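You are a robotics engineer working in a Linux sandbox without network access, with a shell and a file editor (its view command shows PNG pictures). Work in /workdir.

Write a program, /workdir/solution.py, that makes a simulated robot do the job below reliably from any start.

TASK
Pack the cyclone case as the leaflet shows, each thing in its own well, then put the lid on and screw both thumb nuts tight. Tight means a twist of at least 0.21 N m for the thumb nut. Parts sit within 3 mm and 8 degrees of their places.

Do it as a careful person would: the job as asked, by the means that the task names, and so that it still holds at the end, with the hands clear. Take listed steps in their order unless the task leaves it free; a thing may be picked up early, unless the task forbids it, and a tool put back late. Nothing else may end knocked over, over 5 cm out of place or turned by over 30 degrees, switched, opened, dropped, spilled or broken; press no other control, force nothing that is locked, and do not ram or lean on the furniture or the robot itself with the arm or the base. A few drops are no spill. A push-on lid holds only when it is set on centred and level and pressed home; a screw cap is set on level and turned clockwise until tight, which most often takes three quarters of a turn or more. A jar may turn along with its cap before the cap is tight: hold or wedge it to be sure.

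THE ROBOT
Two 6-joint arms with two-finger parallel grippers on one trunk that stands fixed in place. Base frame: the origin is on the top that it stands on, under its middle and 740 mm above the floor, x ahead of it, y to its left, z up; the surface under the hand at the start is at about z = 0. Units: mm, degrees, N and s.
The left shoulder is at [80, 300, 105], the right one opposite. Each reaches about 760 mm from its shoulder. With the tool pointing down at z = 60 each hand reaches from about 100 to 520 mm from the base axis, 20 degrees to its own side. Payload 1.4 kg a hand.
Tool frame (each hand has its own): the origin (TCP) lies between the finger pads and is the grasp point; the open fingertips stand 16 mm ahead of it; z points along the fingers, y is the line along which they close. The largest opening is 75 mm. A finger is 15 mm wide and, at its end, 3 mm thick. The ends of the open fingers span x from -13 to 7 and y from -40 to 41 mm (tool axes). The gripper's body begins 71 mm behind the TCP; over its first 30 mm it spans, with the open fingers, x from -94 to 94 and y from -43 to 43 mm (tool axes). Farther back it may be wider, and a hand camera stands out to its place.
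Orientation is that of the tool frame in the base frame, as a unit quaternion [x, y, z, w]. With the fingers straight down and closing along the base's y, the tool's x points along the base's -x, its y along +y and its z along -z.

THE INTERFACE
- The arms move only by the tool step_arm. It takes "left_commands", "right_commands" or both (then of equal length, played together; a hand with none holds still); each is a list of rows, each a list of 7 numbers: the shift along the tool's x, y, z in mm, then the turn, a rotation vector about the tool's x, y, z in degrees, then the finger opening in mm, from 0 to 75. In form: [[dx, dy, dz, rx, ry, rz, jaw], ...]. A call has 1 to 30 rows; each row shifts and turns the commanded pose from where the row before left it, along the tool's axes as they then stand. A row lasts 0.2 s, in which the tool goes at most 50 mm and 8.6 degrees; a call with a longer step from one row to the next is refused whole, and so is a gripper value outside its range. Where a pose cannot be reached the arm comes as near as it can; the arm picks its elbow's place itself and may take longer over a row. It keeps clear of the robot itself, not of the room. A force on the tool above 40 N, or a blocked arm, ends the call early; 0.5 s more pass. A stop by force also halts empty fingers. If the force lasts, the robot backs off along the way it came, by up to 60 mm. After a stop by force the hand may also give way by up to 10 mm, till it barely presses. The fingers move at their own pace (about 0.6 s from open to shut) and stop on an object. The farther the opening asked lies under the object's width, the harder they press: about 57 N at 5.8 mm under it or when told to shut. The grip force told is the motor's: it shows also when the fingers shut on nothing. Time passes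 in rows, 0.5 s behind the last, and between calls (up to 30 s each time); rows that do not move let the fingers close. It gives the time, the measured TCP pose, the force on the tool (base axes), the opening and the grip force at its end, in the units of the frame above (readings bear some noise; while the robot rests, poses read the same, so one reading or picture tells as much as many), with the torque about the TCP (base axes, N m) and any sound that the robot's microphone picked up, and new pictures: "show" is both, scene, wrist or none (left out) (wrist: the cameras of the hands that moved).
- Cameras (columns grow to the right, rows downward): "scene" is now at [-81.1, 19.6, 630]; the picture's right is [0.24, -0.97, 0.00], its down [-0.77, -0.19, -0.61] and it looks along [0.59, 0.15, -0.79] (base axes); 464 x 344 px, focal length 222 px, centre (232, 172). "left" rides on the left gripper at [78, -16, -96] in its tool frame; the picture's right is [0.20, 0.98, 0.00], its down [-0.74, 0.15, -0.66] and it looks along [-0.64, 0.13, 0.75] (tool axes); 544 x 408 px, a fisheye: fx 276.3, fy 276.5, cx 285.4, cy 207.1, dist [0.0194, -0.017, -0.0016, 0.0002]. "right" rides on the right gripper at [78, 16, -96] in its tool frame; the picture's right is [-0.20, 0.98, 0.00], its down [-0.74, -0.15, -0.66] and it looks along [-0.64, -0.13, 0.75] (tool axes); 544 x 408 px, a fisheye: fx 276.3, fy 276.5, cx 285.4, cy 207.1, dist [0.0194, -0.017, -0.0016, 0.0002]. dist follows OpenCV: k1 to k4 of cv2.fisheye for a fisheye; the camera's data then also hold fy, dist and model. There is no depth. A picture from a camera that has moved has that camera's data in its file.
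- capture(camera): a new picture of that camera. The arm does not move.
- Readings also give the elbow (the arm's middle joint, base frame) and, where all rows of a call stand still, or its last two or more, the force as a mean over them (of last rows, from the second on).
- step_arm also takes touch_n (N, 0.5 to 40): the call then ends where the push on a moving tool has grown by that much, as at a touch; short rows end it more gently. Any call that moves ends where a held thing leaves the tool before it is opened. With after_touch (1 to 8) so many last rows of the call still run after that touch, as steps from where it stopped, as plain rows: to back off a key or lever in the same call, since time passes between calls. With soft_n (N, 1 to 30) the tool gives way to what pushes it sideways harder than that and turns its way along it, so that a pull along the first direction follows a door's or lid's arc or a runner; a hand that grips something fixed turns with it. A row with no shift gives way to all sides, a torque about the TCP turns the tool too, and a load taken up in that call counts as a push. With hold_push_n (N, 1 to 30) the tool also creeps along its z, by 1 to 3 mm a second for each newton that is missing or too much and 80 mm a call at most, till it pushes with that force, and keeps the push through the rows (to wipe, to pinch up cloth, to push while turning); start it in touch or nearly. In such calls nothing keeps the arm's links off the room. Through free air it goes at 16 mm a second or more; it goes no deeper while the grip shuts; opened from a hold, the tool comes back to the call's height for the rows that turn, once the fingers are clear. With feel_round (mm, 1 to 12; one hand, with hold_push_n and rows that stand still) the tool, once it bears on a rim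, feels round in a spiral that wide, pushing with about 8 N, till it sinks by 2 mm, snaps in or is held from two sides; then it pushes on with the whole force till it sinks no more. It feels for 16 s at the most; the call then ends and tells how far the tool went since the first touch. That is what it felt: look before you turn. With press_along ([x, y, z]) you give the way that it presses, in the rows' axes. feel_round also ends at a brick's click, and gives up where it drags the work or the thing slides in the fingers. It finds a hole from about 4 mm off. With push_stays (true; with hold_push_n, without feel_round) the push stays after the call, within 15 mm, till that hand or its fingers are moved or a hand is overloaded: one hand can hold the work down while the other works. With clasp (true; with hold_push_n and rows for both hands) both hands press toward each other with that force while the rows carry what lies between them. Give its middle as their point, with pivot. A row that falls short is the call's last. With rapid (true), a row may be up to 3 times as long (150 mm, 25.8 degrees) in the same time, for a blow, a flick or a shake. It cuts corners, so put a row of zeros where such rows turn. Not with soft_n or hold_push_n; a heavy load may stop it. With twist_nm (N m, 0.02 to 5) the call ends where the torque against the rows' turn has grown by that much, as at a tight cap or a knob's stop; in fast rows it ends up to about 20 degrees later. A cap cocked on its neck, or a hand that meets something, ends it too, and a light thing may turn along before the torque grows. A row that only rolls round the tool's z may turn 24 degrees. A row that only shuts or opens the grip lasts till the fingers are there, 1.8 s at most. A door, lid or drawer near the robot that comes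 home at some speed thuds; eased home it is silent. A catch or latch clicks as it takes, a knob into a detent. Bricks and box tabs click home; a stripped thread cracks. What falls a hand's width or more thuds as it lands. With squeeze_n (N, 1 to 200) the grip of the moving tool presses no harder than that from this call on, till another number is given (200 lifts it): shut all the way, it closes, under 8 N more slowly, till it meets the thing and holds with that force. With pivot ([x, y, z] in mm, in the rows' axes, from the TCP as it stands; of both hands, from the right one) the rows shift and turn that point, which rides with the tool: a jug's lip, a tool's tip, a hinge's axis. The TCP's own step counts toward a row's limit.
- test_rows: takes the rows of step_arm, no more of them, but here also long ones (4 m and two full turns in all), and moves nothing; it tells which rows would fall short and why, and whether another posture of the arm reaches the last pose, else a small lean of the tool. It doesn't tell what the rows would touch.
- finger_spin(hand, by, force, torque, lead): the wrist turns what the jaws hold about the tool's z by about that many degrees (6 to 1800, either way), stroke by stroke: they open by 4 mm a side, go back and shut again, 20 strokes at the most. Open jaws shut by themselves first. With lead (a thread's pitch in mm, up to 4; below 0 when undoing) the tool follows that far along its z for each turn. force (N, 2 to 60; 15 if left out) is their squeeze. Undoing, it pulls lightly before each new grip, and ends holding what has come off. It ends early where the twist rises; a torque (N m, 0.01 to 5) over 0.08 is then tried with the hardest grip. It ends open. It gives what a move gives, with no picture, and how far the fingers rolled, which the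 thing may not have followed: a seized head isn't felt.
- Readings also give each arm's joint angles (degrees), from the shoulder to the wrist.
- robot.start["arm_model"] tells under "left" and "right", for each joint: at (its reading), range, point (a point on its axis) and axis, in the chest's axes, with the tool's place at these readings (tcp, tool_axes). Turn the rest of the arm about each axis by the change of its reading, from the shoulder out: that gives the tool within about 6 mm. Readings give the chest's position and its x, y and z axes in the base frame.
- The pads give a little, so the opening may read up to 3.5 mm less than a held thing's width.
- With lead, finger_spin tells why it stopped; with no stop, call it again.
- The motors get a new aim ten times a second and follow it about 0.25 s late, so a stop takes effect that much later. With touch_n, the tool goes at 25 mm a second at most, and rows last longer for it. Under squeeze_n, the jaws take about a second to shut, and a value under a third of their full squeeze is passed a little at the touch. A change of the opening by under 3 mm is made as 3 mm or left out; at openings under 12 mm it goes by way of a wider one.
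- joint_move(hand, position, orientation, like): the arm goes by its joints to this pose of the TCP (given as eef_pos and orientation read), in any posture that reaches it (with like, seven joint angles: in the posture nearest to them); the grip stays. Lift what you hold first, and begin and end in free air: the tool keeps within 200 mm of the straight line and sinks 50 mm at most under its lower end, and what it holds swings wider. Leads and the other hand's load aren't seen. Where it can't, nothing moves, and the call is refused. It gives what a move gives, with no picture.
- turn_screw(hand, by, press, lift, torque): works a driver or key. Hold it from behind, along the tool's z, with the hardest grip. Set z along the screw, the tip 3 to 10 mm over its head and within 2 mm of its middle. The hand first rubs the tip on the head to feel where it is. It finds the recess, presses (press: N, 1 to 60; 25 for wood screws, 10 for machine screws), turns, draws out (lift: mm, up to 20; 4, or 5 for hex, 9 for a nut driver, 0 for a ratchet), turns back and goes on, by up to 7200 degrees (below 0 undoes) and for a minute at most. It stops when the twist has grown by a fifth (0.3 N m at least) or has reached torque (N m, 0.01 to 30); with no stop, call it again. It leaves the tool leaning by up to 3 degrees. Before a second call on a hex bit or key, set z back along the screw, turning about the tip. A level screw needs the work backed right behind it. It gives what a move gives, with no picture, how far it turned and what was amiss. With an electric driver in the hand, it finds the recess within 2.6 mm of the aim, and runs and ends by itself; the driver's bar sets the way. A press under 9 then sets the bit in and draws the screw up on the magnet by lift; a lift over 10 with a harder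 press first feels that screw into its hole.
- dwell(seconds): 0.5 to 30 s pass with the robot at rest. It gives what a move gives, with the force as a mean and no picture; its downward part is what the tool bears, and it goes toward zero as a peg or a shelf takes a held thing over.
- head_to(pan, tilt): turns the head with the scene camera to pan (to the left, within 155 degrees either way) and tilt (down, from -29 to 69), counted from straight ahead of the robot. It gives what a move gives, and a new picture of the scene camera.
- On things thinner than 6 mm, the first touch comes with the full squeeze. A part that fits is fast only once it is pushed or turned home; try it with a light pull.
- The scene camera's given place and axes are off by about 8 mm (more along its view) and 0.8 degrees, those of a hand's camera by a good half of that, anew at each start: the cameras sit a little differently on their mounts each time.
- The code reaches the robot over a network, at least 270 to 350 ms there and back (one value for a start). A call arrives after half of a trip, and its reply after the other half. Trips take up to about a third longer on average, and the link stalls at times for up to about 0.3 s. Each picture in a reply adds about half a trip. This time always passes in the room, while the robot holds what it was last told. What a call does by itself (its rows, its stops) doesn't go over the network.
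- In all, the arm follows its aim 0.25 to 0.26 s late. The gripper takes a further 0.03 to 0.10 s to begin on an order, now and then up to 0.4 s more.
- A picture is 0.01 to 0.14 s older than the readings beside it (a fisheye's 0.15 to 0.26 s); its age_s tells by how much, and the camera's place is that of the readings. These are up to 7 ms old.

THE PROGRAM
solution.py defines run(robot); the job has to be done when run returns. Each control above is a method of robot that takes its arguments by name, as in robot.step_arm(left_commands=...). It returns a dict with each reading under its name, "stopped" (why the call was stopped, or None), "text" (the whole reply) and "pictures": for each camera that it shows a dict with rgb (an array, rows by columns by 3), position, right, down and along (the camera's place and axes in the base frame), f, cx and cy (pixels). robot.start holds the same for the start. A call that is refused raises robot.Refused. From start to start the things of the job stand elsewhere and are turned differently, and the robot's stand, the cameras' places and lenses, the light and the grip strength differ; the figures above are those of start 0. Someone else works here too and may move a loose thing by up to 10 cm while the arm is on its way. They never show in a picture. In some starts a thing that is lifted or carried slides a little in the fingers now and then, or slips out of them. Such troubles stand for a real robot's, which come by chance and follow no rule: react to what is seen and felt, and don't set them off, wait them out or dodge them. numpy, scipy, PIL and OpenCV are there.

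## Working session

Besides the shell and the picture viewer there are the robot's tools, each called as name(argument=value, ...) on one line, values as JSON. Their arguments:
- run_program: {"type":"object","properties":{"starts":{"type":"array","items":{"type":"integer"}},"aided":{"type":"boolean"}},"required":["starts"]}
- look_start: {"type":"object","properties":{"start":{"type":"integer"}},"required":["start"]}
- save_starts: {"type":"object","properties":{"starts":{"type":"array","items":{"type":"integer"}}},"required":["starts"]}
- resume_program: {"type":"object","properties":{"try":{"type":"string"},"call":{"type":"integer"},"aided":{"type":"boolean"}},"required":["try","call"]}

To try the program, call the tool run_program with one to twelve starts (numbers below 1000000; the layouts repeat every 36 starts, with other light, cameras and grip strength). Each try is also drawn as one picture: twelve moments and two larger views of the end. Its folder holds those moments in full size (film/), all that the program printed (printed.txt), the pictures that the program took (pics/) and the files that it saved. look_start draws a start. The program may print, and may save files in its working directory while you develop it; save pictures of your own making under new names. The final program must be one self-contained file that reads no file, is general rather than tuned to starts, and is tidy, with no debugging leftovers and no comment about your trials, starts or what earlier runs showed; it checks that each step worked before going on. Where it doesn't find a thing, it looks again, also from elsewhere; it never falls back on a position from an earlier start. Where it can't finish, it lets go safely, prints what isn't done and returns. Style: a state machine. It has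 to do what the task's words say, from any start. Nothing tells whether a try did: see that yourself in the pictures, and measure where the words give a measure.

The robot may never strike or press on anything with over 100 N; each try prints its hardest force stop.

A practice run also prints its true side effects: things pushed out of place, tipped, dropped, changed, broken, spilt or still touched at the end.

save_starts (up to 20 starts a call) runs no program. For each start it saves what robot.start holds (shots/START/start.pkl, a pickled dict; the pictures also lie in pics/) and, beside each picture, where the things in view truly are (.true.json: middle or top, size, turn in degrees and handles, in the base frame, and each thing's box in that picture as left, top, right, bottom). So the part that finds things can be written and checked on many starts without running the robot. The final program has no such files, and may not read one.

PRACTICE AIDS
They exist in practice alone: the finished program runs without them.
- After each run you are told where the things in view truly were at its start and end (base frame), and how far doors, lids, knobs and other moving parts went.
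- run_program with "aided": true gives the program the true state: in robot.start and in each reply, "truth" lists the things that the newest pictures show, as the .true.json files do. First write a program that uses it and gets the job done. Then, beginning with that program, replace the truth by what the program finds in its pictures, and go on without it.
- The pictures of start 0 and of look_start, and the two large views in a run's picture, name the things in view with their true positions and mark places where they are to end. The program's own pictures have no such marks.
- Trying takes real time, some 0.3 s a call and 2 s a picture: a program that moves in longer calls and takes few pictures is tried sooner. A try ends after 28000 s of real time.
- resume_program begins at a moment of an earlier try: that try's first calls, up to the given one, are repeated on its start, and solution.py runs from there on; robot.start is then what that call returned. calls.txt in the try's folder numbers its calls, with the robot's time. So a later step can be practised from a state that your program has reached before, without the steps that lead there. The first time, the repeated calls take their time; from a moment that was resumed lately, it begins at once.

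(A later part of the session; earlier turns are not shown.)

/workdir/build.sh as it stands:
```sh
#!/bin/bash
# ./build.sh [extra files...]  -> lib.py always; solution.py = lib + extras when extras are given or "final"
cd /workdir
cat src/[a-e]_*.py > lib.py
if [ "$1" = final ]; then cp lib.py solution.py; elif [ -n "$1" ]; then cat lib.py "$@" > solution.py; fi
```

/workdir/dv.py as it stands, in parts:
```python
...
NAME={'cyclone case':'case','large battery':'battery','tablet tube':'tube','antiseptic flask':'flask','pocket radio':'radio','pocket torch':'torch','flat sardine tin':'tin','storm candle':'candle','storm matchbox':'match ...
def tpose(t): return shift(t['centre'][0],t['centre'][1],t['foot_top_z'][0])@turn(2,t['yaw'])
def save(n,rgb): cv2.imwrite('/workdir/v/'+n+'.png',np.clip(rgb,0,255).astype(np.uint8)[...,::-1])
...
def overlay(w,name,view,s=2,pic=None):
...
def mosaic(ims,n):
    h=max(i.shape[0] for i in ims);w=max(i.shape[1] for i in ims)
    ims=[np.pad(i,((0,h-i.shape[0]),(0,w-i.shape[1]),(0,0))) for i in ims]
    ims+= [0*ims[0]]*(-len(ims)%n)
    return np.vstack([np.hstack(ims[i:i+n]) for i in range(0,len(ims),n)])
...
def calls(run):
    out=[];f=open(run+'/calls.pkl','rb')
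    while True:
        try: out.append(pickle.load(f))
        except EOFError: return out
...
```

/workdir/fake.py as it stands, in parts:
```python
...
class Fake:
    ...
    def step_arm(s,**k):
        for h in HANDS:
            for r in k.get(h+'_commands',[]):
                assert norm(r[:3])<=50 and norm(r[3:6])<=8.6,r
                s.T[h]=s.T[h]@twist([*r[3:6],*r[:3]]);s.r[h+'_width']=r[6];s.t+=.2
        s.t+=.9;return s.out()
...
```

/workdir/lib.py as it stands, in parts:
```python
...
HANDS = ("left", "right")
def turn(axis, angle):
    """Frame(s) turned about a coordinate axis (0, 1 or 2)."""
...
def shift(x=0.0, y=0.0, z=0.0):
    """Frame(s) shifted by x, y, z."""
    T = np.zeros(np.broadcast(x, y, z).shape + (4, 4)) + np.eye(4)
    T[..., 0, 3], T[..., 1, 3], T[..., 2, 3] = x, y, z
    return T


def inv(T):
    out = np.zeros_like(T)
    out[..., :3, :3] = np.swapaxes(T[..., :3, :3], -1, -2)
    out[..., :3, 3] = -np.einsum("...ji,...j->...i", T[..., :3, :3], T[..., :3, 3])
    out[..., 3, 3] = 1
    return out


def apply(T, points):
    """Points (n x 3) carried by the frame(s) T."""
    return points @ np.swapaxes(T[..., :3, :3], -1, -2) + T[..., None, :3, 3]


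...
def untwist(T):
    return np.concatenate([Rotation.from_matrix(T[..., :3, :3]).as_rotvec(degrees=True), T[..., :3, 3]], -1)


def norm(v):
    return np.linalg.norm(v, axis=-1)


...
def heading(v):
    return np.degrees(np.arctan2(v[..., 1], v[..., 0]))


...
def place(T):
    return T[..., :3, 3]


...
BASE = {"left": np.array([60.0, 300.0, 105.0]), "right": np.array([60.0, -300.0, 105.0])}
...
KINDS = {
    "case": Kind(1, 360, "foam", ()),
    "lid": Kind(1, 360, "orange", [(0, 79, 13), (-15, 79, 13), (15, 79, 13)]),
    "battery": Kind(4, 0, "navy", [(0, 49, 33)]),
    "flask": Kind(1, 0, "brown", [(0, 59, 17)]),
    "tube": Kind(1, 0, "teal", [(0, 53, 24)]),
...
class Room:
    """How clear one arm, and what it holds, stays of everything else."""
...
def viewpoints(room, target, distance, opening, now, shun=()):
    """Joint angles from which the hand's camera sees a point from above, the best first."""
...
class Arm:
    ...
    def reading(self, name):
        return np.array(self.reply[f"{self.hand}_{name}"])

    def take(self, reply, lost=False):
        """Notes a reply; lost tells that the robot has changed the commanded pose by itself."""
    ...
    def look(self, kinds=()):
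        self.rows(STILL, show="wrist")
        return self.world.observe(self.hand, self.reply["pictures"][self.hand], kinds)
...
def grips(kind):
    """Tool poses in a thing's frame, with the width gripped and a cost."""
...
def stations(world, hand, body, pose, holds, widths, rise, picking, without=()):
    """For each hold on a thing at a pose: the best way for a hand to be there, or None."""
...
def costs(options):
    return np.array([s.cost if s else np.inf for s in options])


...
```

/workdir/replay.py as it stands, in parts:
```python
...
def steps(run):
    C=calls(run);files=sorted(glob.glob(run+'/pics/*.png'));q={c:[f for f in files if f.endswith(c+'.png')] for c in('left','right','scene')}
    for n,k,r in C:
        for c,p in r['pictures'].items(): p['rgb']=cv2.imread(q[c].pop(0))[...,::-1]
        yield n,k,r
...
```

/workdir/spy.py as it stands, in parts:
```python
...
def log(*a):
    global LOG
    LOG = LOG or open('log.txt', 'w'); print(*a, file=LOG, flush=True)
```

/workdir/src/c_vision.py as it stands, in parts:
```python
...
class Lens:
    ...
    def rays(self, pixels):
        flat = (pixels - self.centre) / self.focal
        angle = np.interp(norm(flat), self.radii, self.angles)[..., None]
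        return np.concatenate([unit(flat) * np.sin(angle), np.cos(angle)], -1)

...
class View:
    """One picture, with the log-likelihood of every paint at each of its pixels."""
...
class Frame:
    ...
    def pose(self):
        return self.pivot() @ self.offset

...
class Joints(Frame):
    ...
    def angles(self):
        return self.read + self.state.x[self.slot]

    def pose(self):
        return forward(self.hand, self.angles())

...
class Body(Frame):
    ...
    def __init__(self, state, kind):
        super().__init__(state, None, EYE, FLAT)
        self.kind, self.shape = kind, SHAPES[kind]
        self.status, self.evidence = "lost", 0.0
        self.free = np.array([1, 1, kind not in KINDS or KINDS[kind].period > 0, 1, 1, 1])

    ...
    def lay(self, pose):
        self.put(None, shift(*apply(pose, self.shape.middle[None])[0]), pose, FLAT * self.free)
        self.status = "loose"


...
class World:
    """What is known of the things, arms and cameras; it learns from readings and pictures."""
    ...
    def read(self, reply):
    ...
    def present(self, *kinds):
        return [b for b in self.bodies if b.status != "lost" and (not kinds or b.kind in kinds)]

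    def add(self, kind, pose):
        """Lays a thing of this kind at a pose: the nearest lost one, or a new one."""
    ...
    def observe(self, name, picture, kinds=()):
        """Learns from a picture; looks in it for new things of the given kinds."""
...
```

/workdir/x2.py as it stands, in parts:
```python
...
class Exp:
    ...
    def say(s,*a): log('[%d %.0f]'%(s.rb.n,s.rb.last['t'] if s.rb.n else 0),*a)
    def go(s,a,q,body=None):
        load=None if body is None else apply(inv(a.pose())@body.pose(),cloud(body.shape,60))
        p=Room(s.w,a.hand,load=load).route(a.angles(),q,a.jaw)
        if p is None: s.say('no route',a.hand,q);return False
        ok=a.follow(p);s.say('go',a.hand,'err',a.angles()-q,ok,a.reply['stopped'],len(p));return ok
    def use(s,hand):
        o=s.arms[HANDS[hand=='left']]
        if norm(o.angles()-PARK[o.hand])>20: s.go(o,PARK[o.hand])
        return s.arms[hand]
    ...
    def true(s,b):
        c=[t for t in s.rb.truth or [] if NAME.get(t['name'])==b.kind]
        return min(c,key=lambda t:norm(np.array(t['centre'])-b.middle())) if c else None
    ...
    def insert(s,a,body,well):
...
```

View /workdir/v/o.png

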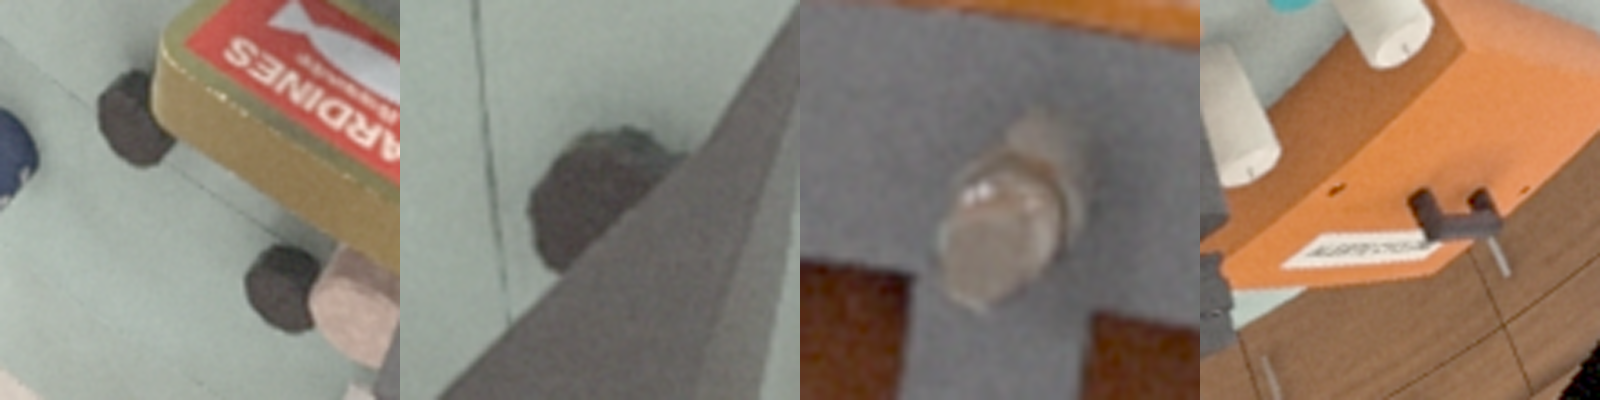

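View /workdir/v/p.png

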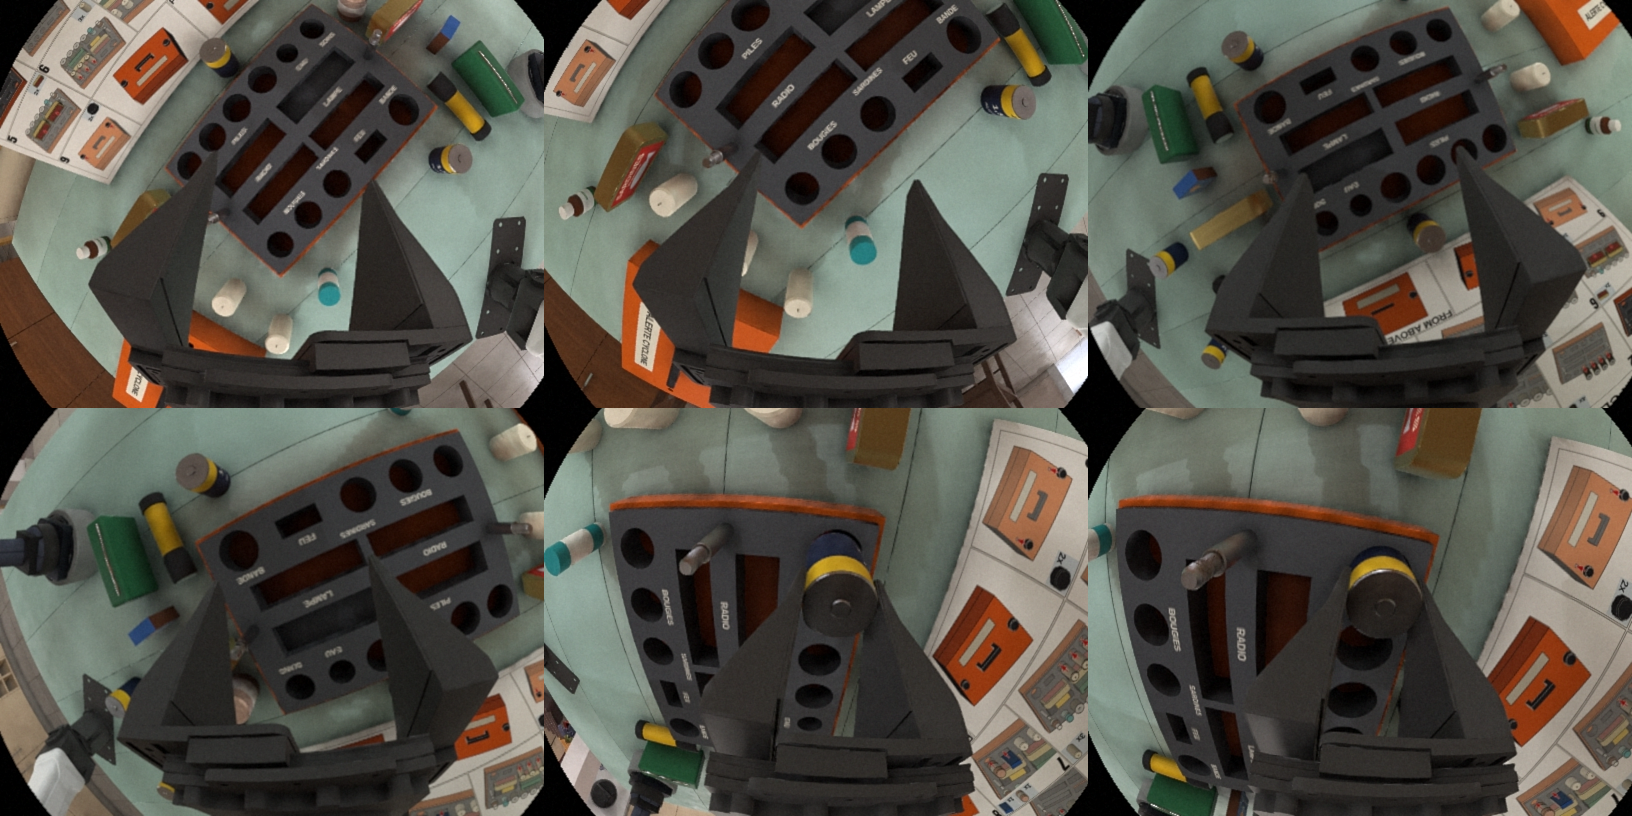

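```bash
cd /workdir && cat > t.py <<'E'
from dv import *
import glob
for s in sorted(int(d.split('/')[1]) for d in glob.glob('shots/*')):
    th={}
    for f in glob.glob(f'shots/{s}/pics/*.true.json'):
        for t in json.load(open(f))['things']: th[t['name'],tuple(t['centre'])]=t
    c=[t for t in th.values() if t['name']=='cyclone case'];l=[t for t in th.values() if t['name']=='orange lid']
    other={t['name'] for t in th.values()}-set(NAME)
    if not c: print(s,'no case');continue
    C=tpose(c[0]);st=apply(C,np.array([[-122,0,0],[122,0,0.]]))[:,:2]
    print(s,c[0]['centre'][:2],c[0]['yaw'],'studs d',[int(norm(p-BASE[h][:2])) for p in st for h in HANDS],[(t['centre'],t['yaw']-c[0]['yaw'],apply(inv(C),np.array([t['centre']]))[0,:2].round()) for t in l],other,len(th))
E
python t.py; cat shots/2/pics/000_left.true.json | head -c 1500
```

```text
0 [403.0, 120.0] -135.0 studs d [439, 663, 369, 421] [] set() 16
2 [368.0, 85.0] -135.0 studs d [414, 614, 374, 372] [] set() 16
3 [350.0, -80.0] -90.0 studs d [388, 448, 579, 306] [] set() 16
4 [350.0, 220.0] -90.0 studs d [293, 704, 353, 492] [] set() 16
5 [332.0, 49.0] -135.0 studs d [394, 563, 385, 321] [] set() 16
6 [403.0, 120.0] -135.0 studs d [439, 663, 369, 421] [] set() 16
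7 [403.0, 120.0] -135.0 studs d [439, 663, 369, 421] [] set() 16
8 [403.0, 120.0] -135.0 studs d [439, 663, 369, 421] [] set() 16
9 [350.0, 20.0] -90.0 studs d [330, 528, 495, 351] [] set() 16
10 [403.0, 120.0] -135.0 studs d [439, 663, 369, 421] [] set() 16
11 [350.0, 20.0] -90.0 studs d [330, 528, 495, 351] [] set() 16
12 [403.0, 120.0] -135.0 studs d [439, 663, 369, 421] [] set() 16
13 [403.0, 120.0] -135.0 studs d [439, 663, 369, 421] [] set() 16
14 [403.0, 120.0] -135.0 studs d [439, 663, 369, 421] [] set() 16
15 [403.0, 120.0] -135.0 studs d [439, 663, 369, 421] [] set() 16
16 [403.0, 120.0] -135.0 studs d [439, 663, 369, 421] [] set() 16
17 [403.0, 120.0] -135.0 studs d [439, 663, 369, 421] [] set() 16
18 [403.0, 120.0] -135.0 studs d [439, 663, 369, 421] [] set() 16
19 [403.0, 120.0] -135.0 studs d [439, 663, 369, 421] [] set() 16
20 [434.0, 95.0] -136.0 studs d [477, 665, 407, 422] [] set() 16
21 [350.0, 220.0] -90.0 studs d [293, 704, 353, 492] [] set() 16
22 [403.0, 120.0] -135.0 studs d [439, 663, 369, 421] [] set() 16
24 [403.0, 120.0] -135.0 studs d [439, 663, 369, 421] [] set() 16
25 [368.0, 85.0] -135.0 studs d [414, 614, 374, 372] [] set() 16
26 [403.0, 120.0] -135.0 studs d [439, 663, 369, 421] [] set() 16
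27 [403.0, 120.0] -135.0 studs d [439, 663, 369, 421] [] set() 16
28 [403.0, 120.0] -135.0 studs d [439, 663, 369, 421] [] set() 16
29 [368.0, 156.0] -135.0 studs d [398, 670, 319, 431] [] set() 16
30 [350.0, 20.0] -90.0 studs d [330, 528, 495, 351] [] set() 16
31 [368.0, 85.0] -135.0 studs d [414, 614, 374, 372] [] set() 16
32 [350.0, 20.0] -90.0 studs d [330, 528, 495, 351] [] set() 16
33 [403.0, 120.0] -135.0 studs d [439, 663, 369, 421] [] set() 16
34 [332.0, 120.0] -135.0 studs d [370, 620, 324, 381] [] set() 16
35 [403.0, 120.0] -135.0 studs d [439, 663, 369, 421] [] set() 16
{"time_s": 0.0, "things": [{"name": "cyclone case", "centre": [368.0, 85.0, 51.0], "size": [280.0, 200.0, 102.0], "yaw": -135.0, "tilt": 0, "foot_top_z": [0.0, 102.0], "box": [-26, -104, 260, 233]}, {"name": "large battery", "centre": [230.0, -293.0, 31.0], "size": [33.0, 33.0, 61.0], "yaw": 99.0, "tilt": 0, "foot_top_z": [0.0, 61.0]}, {"name": "large battery", "centre": [457.0, -19.0, 31.0], "size": [33.0, 33.0, 61.0], "yaw": -28.0, "tilt": 0, "foot_top_z": [0.0, 61.0], "box": [-13, 137, 31, 188]}, {"name": "large battery", "centre": [186.0, 119.0, 31.0], "size": [33.0, 33.0, 61.0], "yaw": 160.0, "tilt": 0, "foot_top_z": [0.0, 61.0]}, {"name": "large battery", "centre": [144.0, -164.0, 31.0], "size": [33.0, 33.0, 61.0], "yaw": -14.0, "tilt": 0, "foot_top_z": [0.0, 61.0]}, {"name": "tablet tube", "centre": [339.0, 264.0, 33.0], "size": [24.0, 24.0, 66.0], "yaw": -139.0, "tilt": 0, "foot_top_z": [0.0, 66.0], "box": [224, 10, 279, 62]}, {"name": "antiseptic flask", "centre": [688.0, 221.0, 33.0], "size": [28.0, 28.0, 65.0], "yaw": -5.0, "tilt": 0, "foot_top_z": [0.0, 65.0], "box": [198, 282, 226, 329]}, {"name": "pocket radio", "centre": [114.0, 14.0, 31.0], "size": [96.0, 28.0, 62.0], "yaw": -50.0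, "tilt": 0, "foot_top_z": [0.0, 62.0]}, {"name": "pocket torch", "centre": [155.0, 50.0, 15.0], "size": [100.0, 29.0, 29.0], "yaw": -45.0, "tilt": 0, "foot_top_z": [0.0, 29.0]}, {"name": "flat sardine tin", "centre": [583.0, 183.0, 30.0], "size": [102.0, 24.0, 60.0], "yaw": -136.0, "
```

```bash
cd /workdir && ./build.sh && cat > t.py <<'E'
from replay import *
ims=[]
for i,(n,k,r) in enumerate(steps('runs/015_start2')):
    if i==0:
        w=World(r)
        for c,p in r['pictures'].items(): View(w.lens[c],p)
        for t in r['truth']:
            if t['name'] in NAME:
                b=w.add(NAME[t['name']],tpose(t))
                if b.kind=='case': C=tpose(t);w.add('leaflet',C@shift(y=268));case=b
        continue
    if i>16: break
    w.read(r)
    for c,p in r['pictures'].items():
        v=w.observe(c,p,[k for k in ('lid','nut') if len(w.present(k))<KINDS[k].count+(k=='nut')])
        print(i,[(b.kind,place(b.pose()).round(),round(heading(b.pose()[:3,0])),round(b.evidence)) for b in w.present('lid','nut')])
        ims.append(overlay(w,c,v,1,p['rgb']))
save('o',mosaic(ims,3))
E
python t.py; grep -i -A3 "lid" runs/015_start2/*.txt | head -20 | cut -c1-300
```

```text
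3 [('nut', array([ 65., 224.,   0.]), 0, 1133), ('nut', array([284., -68.,  -0.]), 0, 1052), ('nut', array([256., 184.,   0.]), 0, 823)]
5 [('nut', array([ 65., 224.,   0.]), 0, 2365), ('nut', array([283., -66.,  -0.]), 0, 1052), ('nut', array([242., 266.,   0.]), 0, 895)]
8 [('nut', array([ 65., 224.,   0.]), 0, 2365), ('nut', array([282., -65.,   0.]), 0, 1052), ('nut', array([242., 266.,   0.]), 0, 895)]
10 [('nut', array([ 65., 224.,   0.]), 0, 2365), ('nut', array([281., -64.,   0.]), 0, 1622), ('nut', array([242., 266.,   0.]), 0, 895)]
13 [('nut', array([ 65., 224.,   0.]), 0, 2365), ('nut', array([283., -62.,   0.]), 0, 1622), ('lid', array([583., 460.,  -0.]), 60, 8695)]
15 [('nut', array([ 65., 224.,   0.]), 0, 2365), ('nut', array([283., -62.,   0.]), 0, 1622), ('nut', array([ 358., -187.,    0.]), 0, 459), ('lid', array([583., 459.,  -0.]), 60, 9453)]
```

View /workdir/v/o.png

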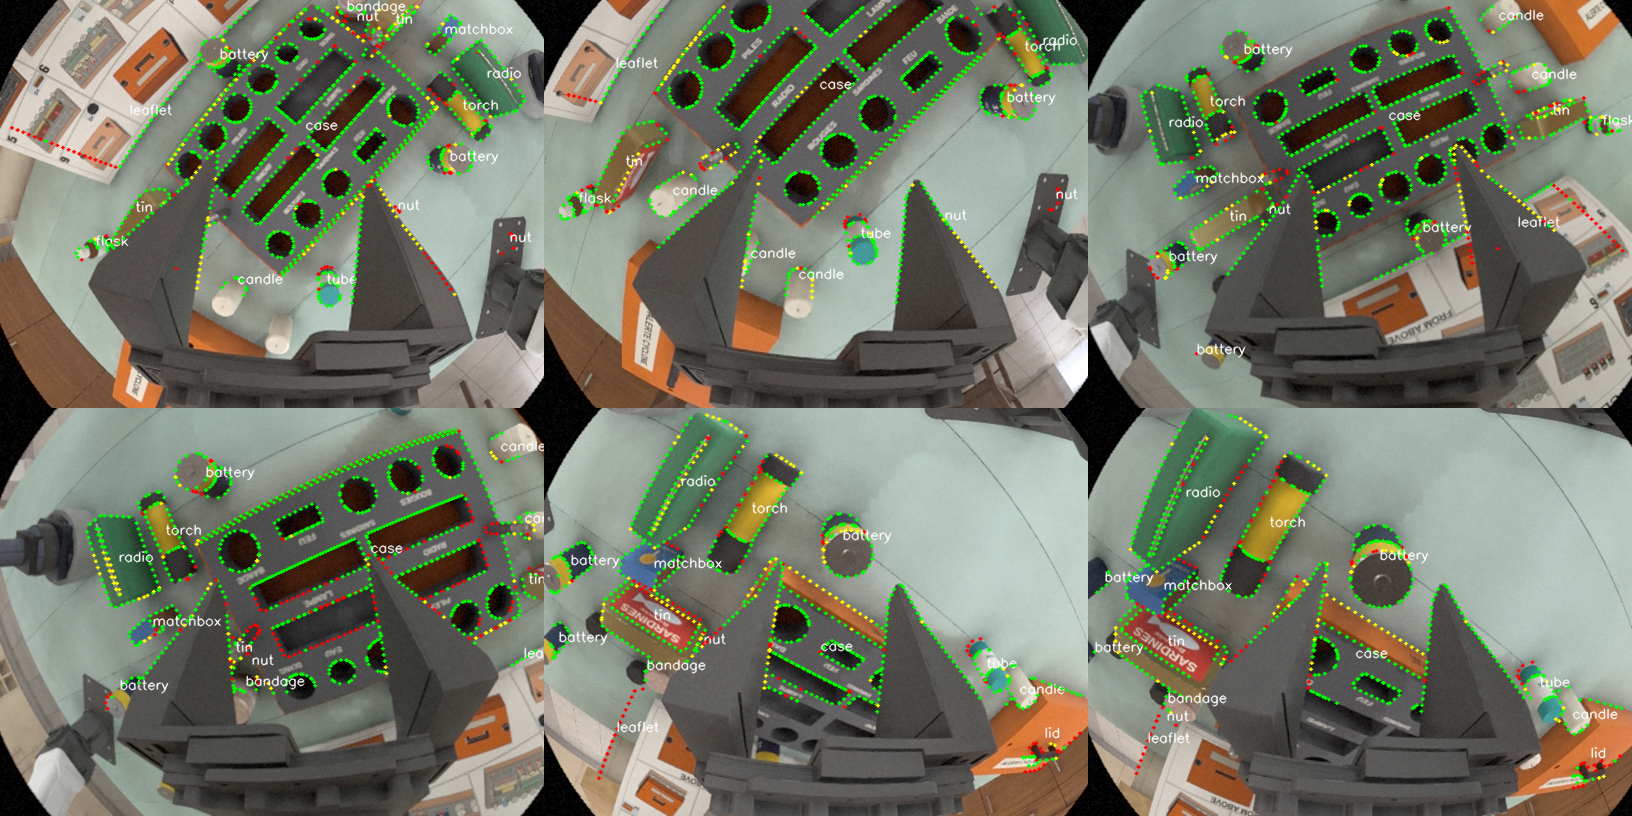

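```bash
cd /workdir && cat >> t.py <<'E'
L=w.lens['left'];C=w.camera['left'].pose()
for px in ((572-544,236),(625-544,262+408-408)):
    pass
for i,(n,k,r) in enumerate(steps('runs/015_start2')):
    if i==13: w.read(r);v=w.observe('left',r['pictures']['left']);C=w.camera['left'].pose();break
for px in ((52,217),(93,264)):
    d=C[:3,:3]@L.rays(np.array(px,float));print(place(C)+d*(9-C[2,3])/d[2])
E
python t.py | tail -2; grep -c . runs/015_start2/calls.txt; ls runs/015_start2; python - <<'E'
import sys;sys.path.insert(0,'/workdir')
from dv import *
names={}
for run in sorted(glob.glob('/workdir/runs/*')):
    try: C=calls(run) if os.path.exists(run+'/calls.pkl') else [(0,0,e['r']) for e in pickle.load(open(run+'/log.pkl','rb'))]
    except Exception as e: continue
    for n,k,r in C:
        for t in r.get('truth') or []:
            if t['name'] not in NAME or t['name']=='orange lid': names[run,t['name']]=t
for k,t in names.items(): print(k,t)
E
```

```text
[ 230.85 -188.48    9.  ]
[ 309.13 -162.37    9.  ]
182
calls.pkl
calls.txt
film
film.png
log.txt
pics
printed.txt
solution.py
```

```bash
cd /workdir && cat > x4.py <<'E'
def look_at(e,h,p,d,n=1,kinds=()):
    a=e.use(h);eyes=[]
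    for i in range(n):
        for dd in (d,d+40,d+80,d+140):
            Q=viewpoints(Room(e.w,h),np.array(p,float),dd,75,a.angles(),eyes)
            if len(Q): break
        if len(Q) and e.go(a,Q[0]): a.look(kinds);eyes.append(place(e.w.camera[h].pose()))
def both(e,a,tag):
    o=e.arms[HANDS[a.hand=='left']]
    k={h+'_commands':[[0.,0,0,0,0,0,float(e.arms[h].jaw)]] for h in HANDS}
    r=e.rb.step_arm(show='both',**k);a.take(r);o.take(r)
    for c,p in r['pictures'].items(): e.w.observe(c,p)
    e.say(tag,'lid in case',untwist(inv(e.case.pose())@e.lid.pose()),e.lid.status,getattr(e.lid,'support',0),e.case.support,'F',a.reading('contact_force'),a.reading('moment'))
def run(robot):
    e=Exp(robot);w=e.w
    try:
        w.present('leaflet')[0].lay(e.C@shift(-20,268))
        lid=e.lid=w.present('lid')[0];lid.lay(shift(583,460)@turn(2,60))
        nuts=[w.add('nut',shift(231,-188)),w.add('nut',shift(309,-162))]
        look_at(e,'right',(231,-188,10),170,2);look_at(e,'right',(309,-162,10),170,2)
        for b in nuts: e.say('nut',b.status,place(b.pose()),b.support)
        look_at(e,'left',place(e.C),300,1)
        look_at(e,'left',(583,460,50),260,3)
        e.say('lid',lid.status,untwist(lid.pose()),lid.support)
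        for yaw in (0,180):
            goal=e.case.pose()@shift(z=31)@turn(2,yaw)
            holds,widths,extra=grips('lid')
            for h in HANDS:
                p=costs(stations(w,h,lid,lid.pose(),holds,widths,12,True));g=costs(stations(w,h,lid,goal@shift(z=20),holds,widths,45,False,(e.case,)))
                e.say(yaw,h,'picks',np.flatnonzero(np.isfinite(p)),'goals',np.flatnonzero(np.isfinite(g)))
    except Exception: log(traceback.format_exc())
E
./build.sh spy.py x2.py x4.py && python fake.py 2; cat /tmp/f/log.txt | tail -30 | cut -c1-400
```

```text
2 sim 20.299999999999976 cpu 1.2712211608886719
[1 3] go left err [ 0.2  -0.65  0.55 -0.38  0.42  0.38] True None 19
[2 7] go right err [ 0.2   0.65  0.55  0.38  0.42 -0.38] True None 15
[4 13] go right err [-0.22 -0.74  0.19 -0.44  0.23  0.43] True None 19
[6 16] go right err [-0.11 -0.3   0.29 -0.26  0.15 -0.39] True None 4
[8 19] go right err [-0.11  0.63  0.24 -0.2   0.14  0.25] True None 5
[9 20] nut lost [ 231. -188.    0.] (np.int64(0), 28)
Traceback (most recent call last):
  File "/workdir/solution.py", line 1435, in run
    for b in nuts: e.say('nut',b.status,place(b.pose()),b.support)
                                                        ^^^^^^^^^
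AttributeError: 'Body' object has no attribute 'support'
```

```bash
cd /workdir && sed -i 's/self.status, self.evidence = "lost", 0.0\n        self.free/XX/' src/c_vision.py && python - <<'E'
p='/workdir/src/c_vision.py';s=open(p).read()
s=s.replace('''        self.status, self.evidence = "lost", 0.0
        self.free''','''        self.status, self.evidence, self.support = "lost", 0.0, (0, 0)
        self.free''');open(p,'w').write(s)
E
./build.sh spy.py x2.py x4.py && python fake.py 2; cat /tmp/f/log.txt | tail -5 | cut -c1-400
```

```text
2 sim 40.799999999999976 cpu 2.2553067207336426
[18 41] lid lost [  0.   0.  60. 583. 460.   0.] (0, 0)
[18 41] 0 left picks [ 14  15  16  17  57  58  59  60  61  62 102 103 104 105] goals []
[18 41] 0 right picks [] goals [ 35  36  37  38  39  40  41  42  43  79  80  81  82  83  84  85  86  87 122 123 124 125 126 127 128 129 130 131]
[18 41] 180 left picks [ 14  15  16  17  57  58  59  60  61  62 102 103 104 105] goals []
[18 41] 180 right picks [] goals [ 13  14  15  16  17  18  19  20  21  56  57  58  59  60  61  62  63  64  65 101 102 103 104 105 106 107 108 109]
```

run_program(starts=[2], aided=true)

```text
start 2: the program ran to its end; ended at 55 s after 19 calls; force stops 0; side effects: none; picture: runs/016_start2/film.png
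truly, at the start (base frame, mm): cyclone case middle [368.0, 85.0, 51.0], turned -135.0 degrees; large battery middle [230.0, -293.0, 31.0], turned 99.0 degrees; large battery middle [457.0, -19.0, 31.0], turned -28.0 degrees; large battery middle [186.0, 119.0, 31.0], turned 160.0 degrees; large battery middle [144.0, -164.0, 31.0], turned -14.0 degrees; tablet tube middle [339.0, 264.0, 33.0], turned -139.0 degrees; antiseptic flask middle [688.0, 221.0, 33.0], turned -5.0 degrees; pocket radio middle [114.0, 14.0, 31.0], turned -50.0 degrees; pocket torch middle [155.0, 50.0, 15.0], turned -45.0 degrees; flat sardine tin middle [583.0, 183.0, 30.0], turned -136.0 degrees; flat sardine tin middle [230.0, -74.0, 30.0], turned -135.0 degrees; storm candle middle [528.0, 215.0, 29.0], turned -93.0 degrees; storm candle middle [465.0, 282.0, 29.0], turned -24.0 degrees; storm candle middle [403.0, 336.0, 29.0], turned 147.0 degrees; storm matchbox middle [171.0, -45.0, 27.0], turned -127.0 degrees; bandage roll middle [287.0, -89.0, 27.0], turned 44.0 degrees
truly, at the end (base frame, mm): cyclone case middle [368.0, 85.0, 51.0], turned -135.0 degrees; large battery middle [230.0, -293.0, 31.0], turned 99.0 degrees; large battery middle [457.0, -19.0, 31.0], turned -28.0 degrees; large battery middle [186.0, 119.0, 31.0], turned 160.0 degrees; large battery middle [144.0, -164.0, 31.0], turned -14.0 degrees; tablet tube middle [339.0, 264.0, 33.0], turned -139.0 degrees; antiseptic flask middle [688.0, 221.0, 33.0], turned -5.0 degrees; pocket radio middle [114.0, 14.0, 31.0], turned -50.0 degrees; pocket torch middle [155.0, 50.0, 15.0], turned -45.0 degrees; flat sardine tin middle [583.0, 183.0, 30.0], turned -136.0 degrees; flat sardine tin middle [230.0, -74.0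, 30.0], turned -135.0 degrees; storm candle middle [528.0, 215.0, 29.0], turned -93.0 degrees; storm candle middle [465.0, 282.0, 29.0], turned -24.0 degrees; storm candle middle [403.0, 336.0, 29.0], turned 147.0 degrees; storm matchbox middle [171.0, -45.0, 27.0], turned -127.0 degrees; bandage roll middle [287.0, -89.0, 27.0], turned 44.0 degrees
```

```bash
cd /workdir && cat runs/016_start2/log.txt | cut -c1-300; python -c "
from dv import *
fs=sorted(glob.glob('runs/016_start2/pics/*.png'))[3:];print(fs)
save('o',mosaic([cv2.imread(f)[...,::-1] for f in fs],3))"
```

```text
[1 3] go left err [ 0.52 -0.59  0.92 -0.91  0.77  0.05] True None 19
[2 7] go right err [ 0.12 -0.25  0.74  0.46  0.2  -0.08] True None 15
[4 14] go right err [ 0.29 -0.18 -0.38  0.3   0.06  0.25] True None 20
[7 24] go right err [-0.14 -0.11  0.08  0.17  0.04  0.08] True None 33
[9 30] go right err [-0.29  0.6  -0.44  0.11 -0.06 -0.44] True None 15
[10 31] nut loose [ 230.35 -182.11   -0.02] (np.int64(22), 26)
[10 31] nut loose [ 306.84 -156.58    0.07] (np.int64(17), 25)
[11 37] go right err [ 0.61 -0.51 -0.72  0.18 -0.28  0.39] True None 29
[12 40] go left err [-0.08 -0.1  -0.1   1.03  0.03  0.06] True None 24
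[14 45] go left err [ 0.05  0.9  -1.62  0.63 -0.42 -0.08] True None 19
[16 49] go left err [-0.13  0.72 -0.52  0.44 -0.16  0.02] True None 7
[18 54] go left err [-0.14 -0.58 -0.24 -0.39  0.51 -0.05] True None 11
[19 55] lid loose [  0.03  -0.03  58.96 593.22 456.53   0.01] (np.int64(233), 267)
[19 55] 0 left picks [ 14  15  16  17  58  59  60  61  62 103 104 105] goals []
[19 55] 0 right picks [] goals [ 35  36  37  38  39  40  41  42  43  79  80  81  82  83  84  85  86  87 122 123 124 125 126 127 128 129 130 131]
[19 55] 180 left picks [ 14  15  16  17  58  59  60  61  62 103 104 105] goals []
[19 55] 180 right picks [] goals [ 13  14  15  16  17  18  19  20  21  56  57  58  59  60  61  62  63  64  65 101 102 103 104 105 106 107 108 109]
['runs/016_start2/pics/004_right.png', 'runs/016_start2/pics/007_right.png', 'runs/016_start2/pics/011_right.png', 'runs/016_start2/pics/014_right.png', 'runs/016_start2/pics/019_left.png', 'runs/016_start2/pics/022_left.png', 'runs/016_start2/pics/024_left.png', 'runs/016_start2/pics/027_left.png']
```

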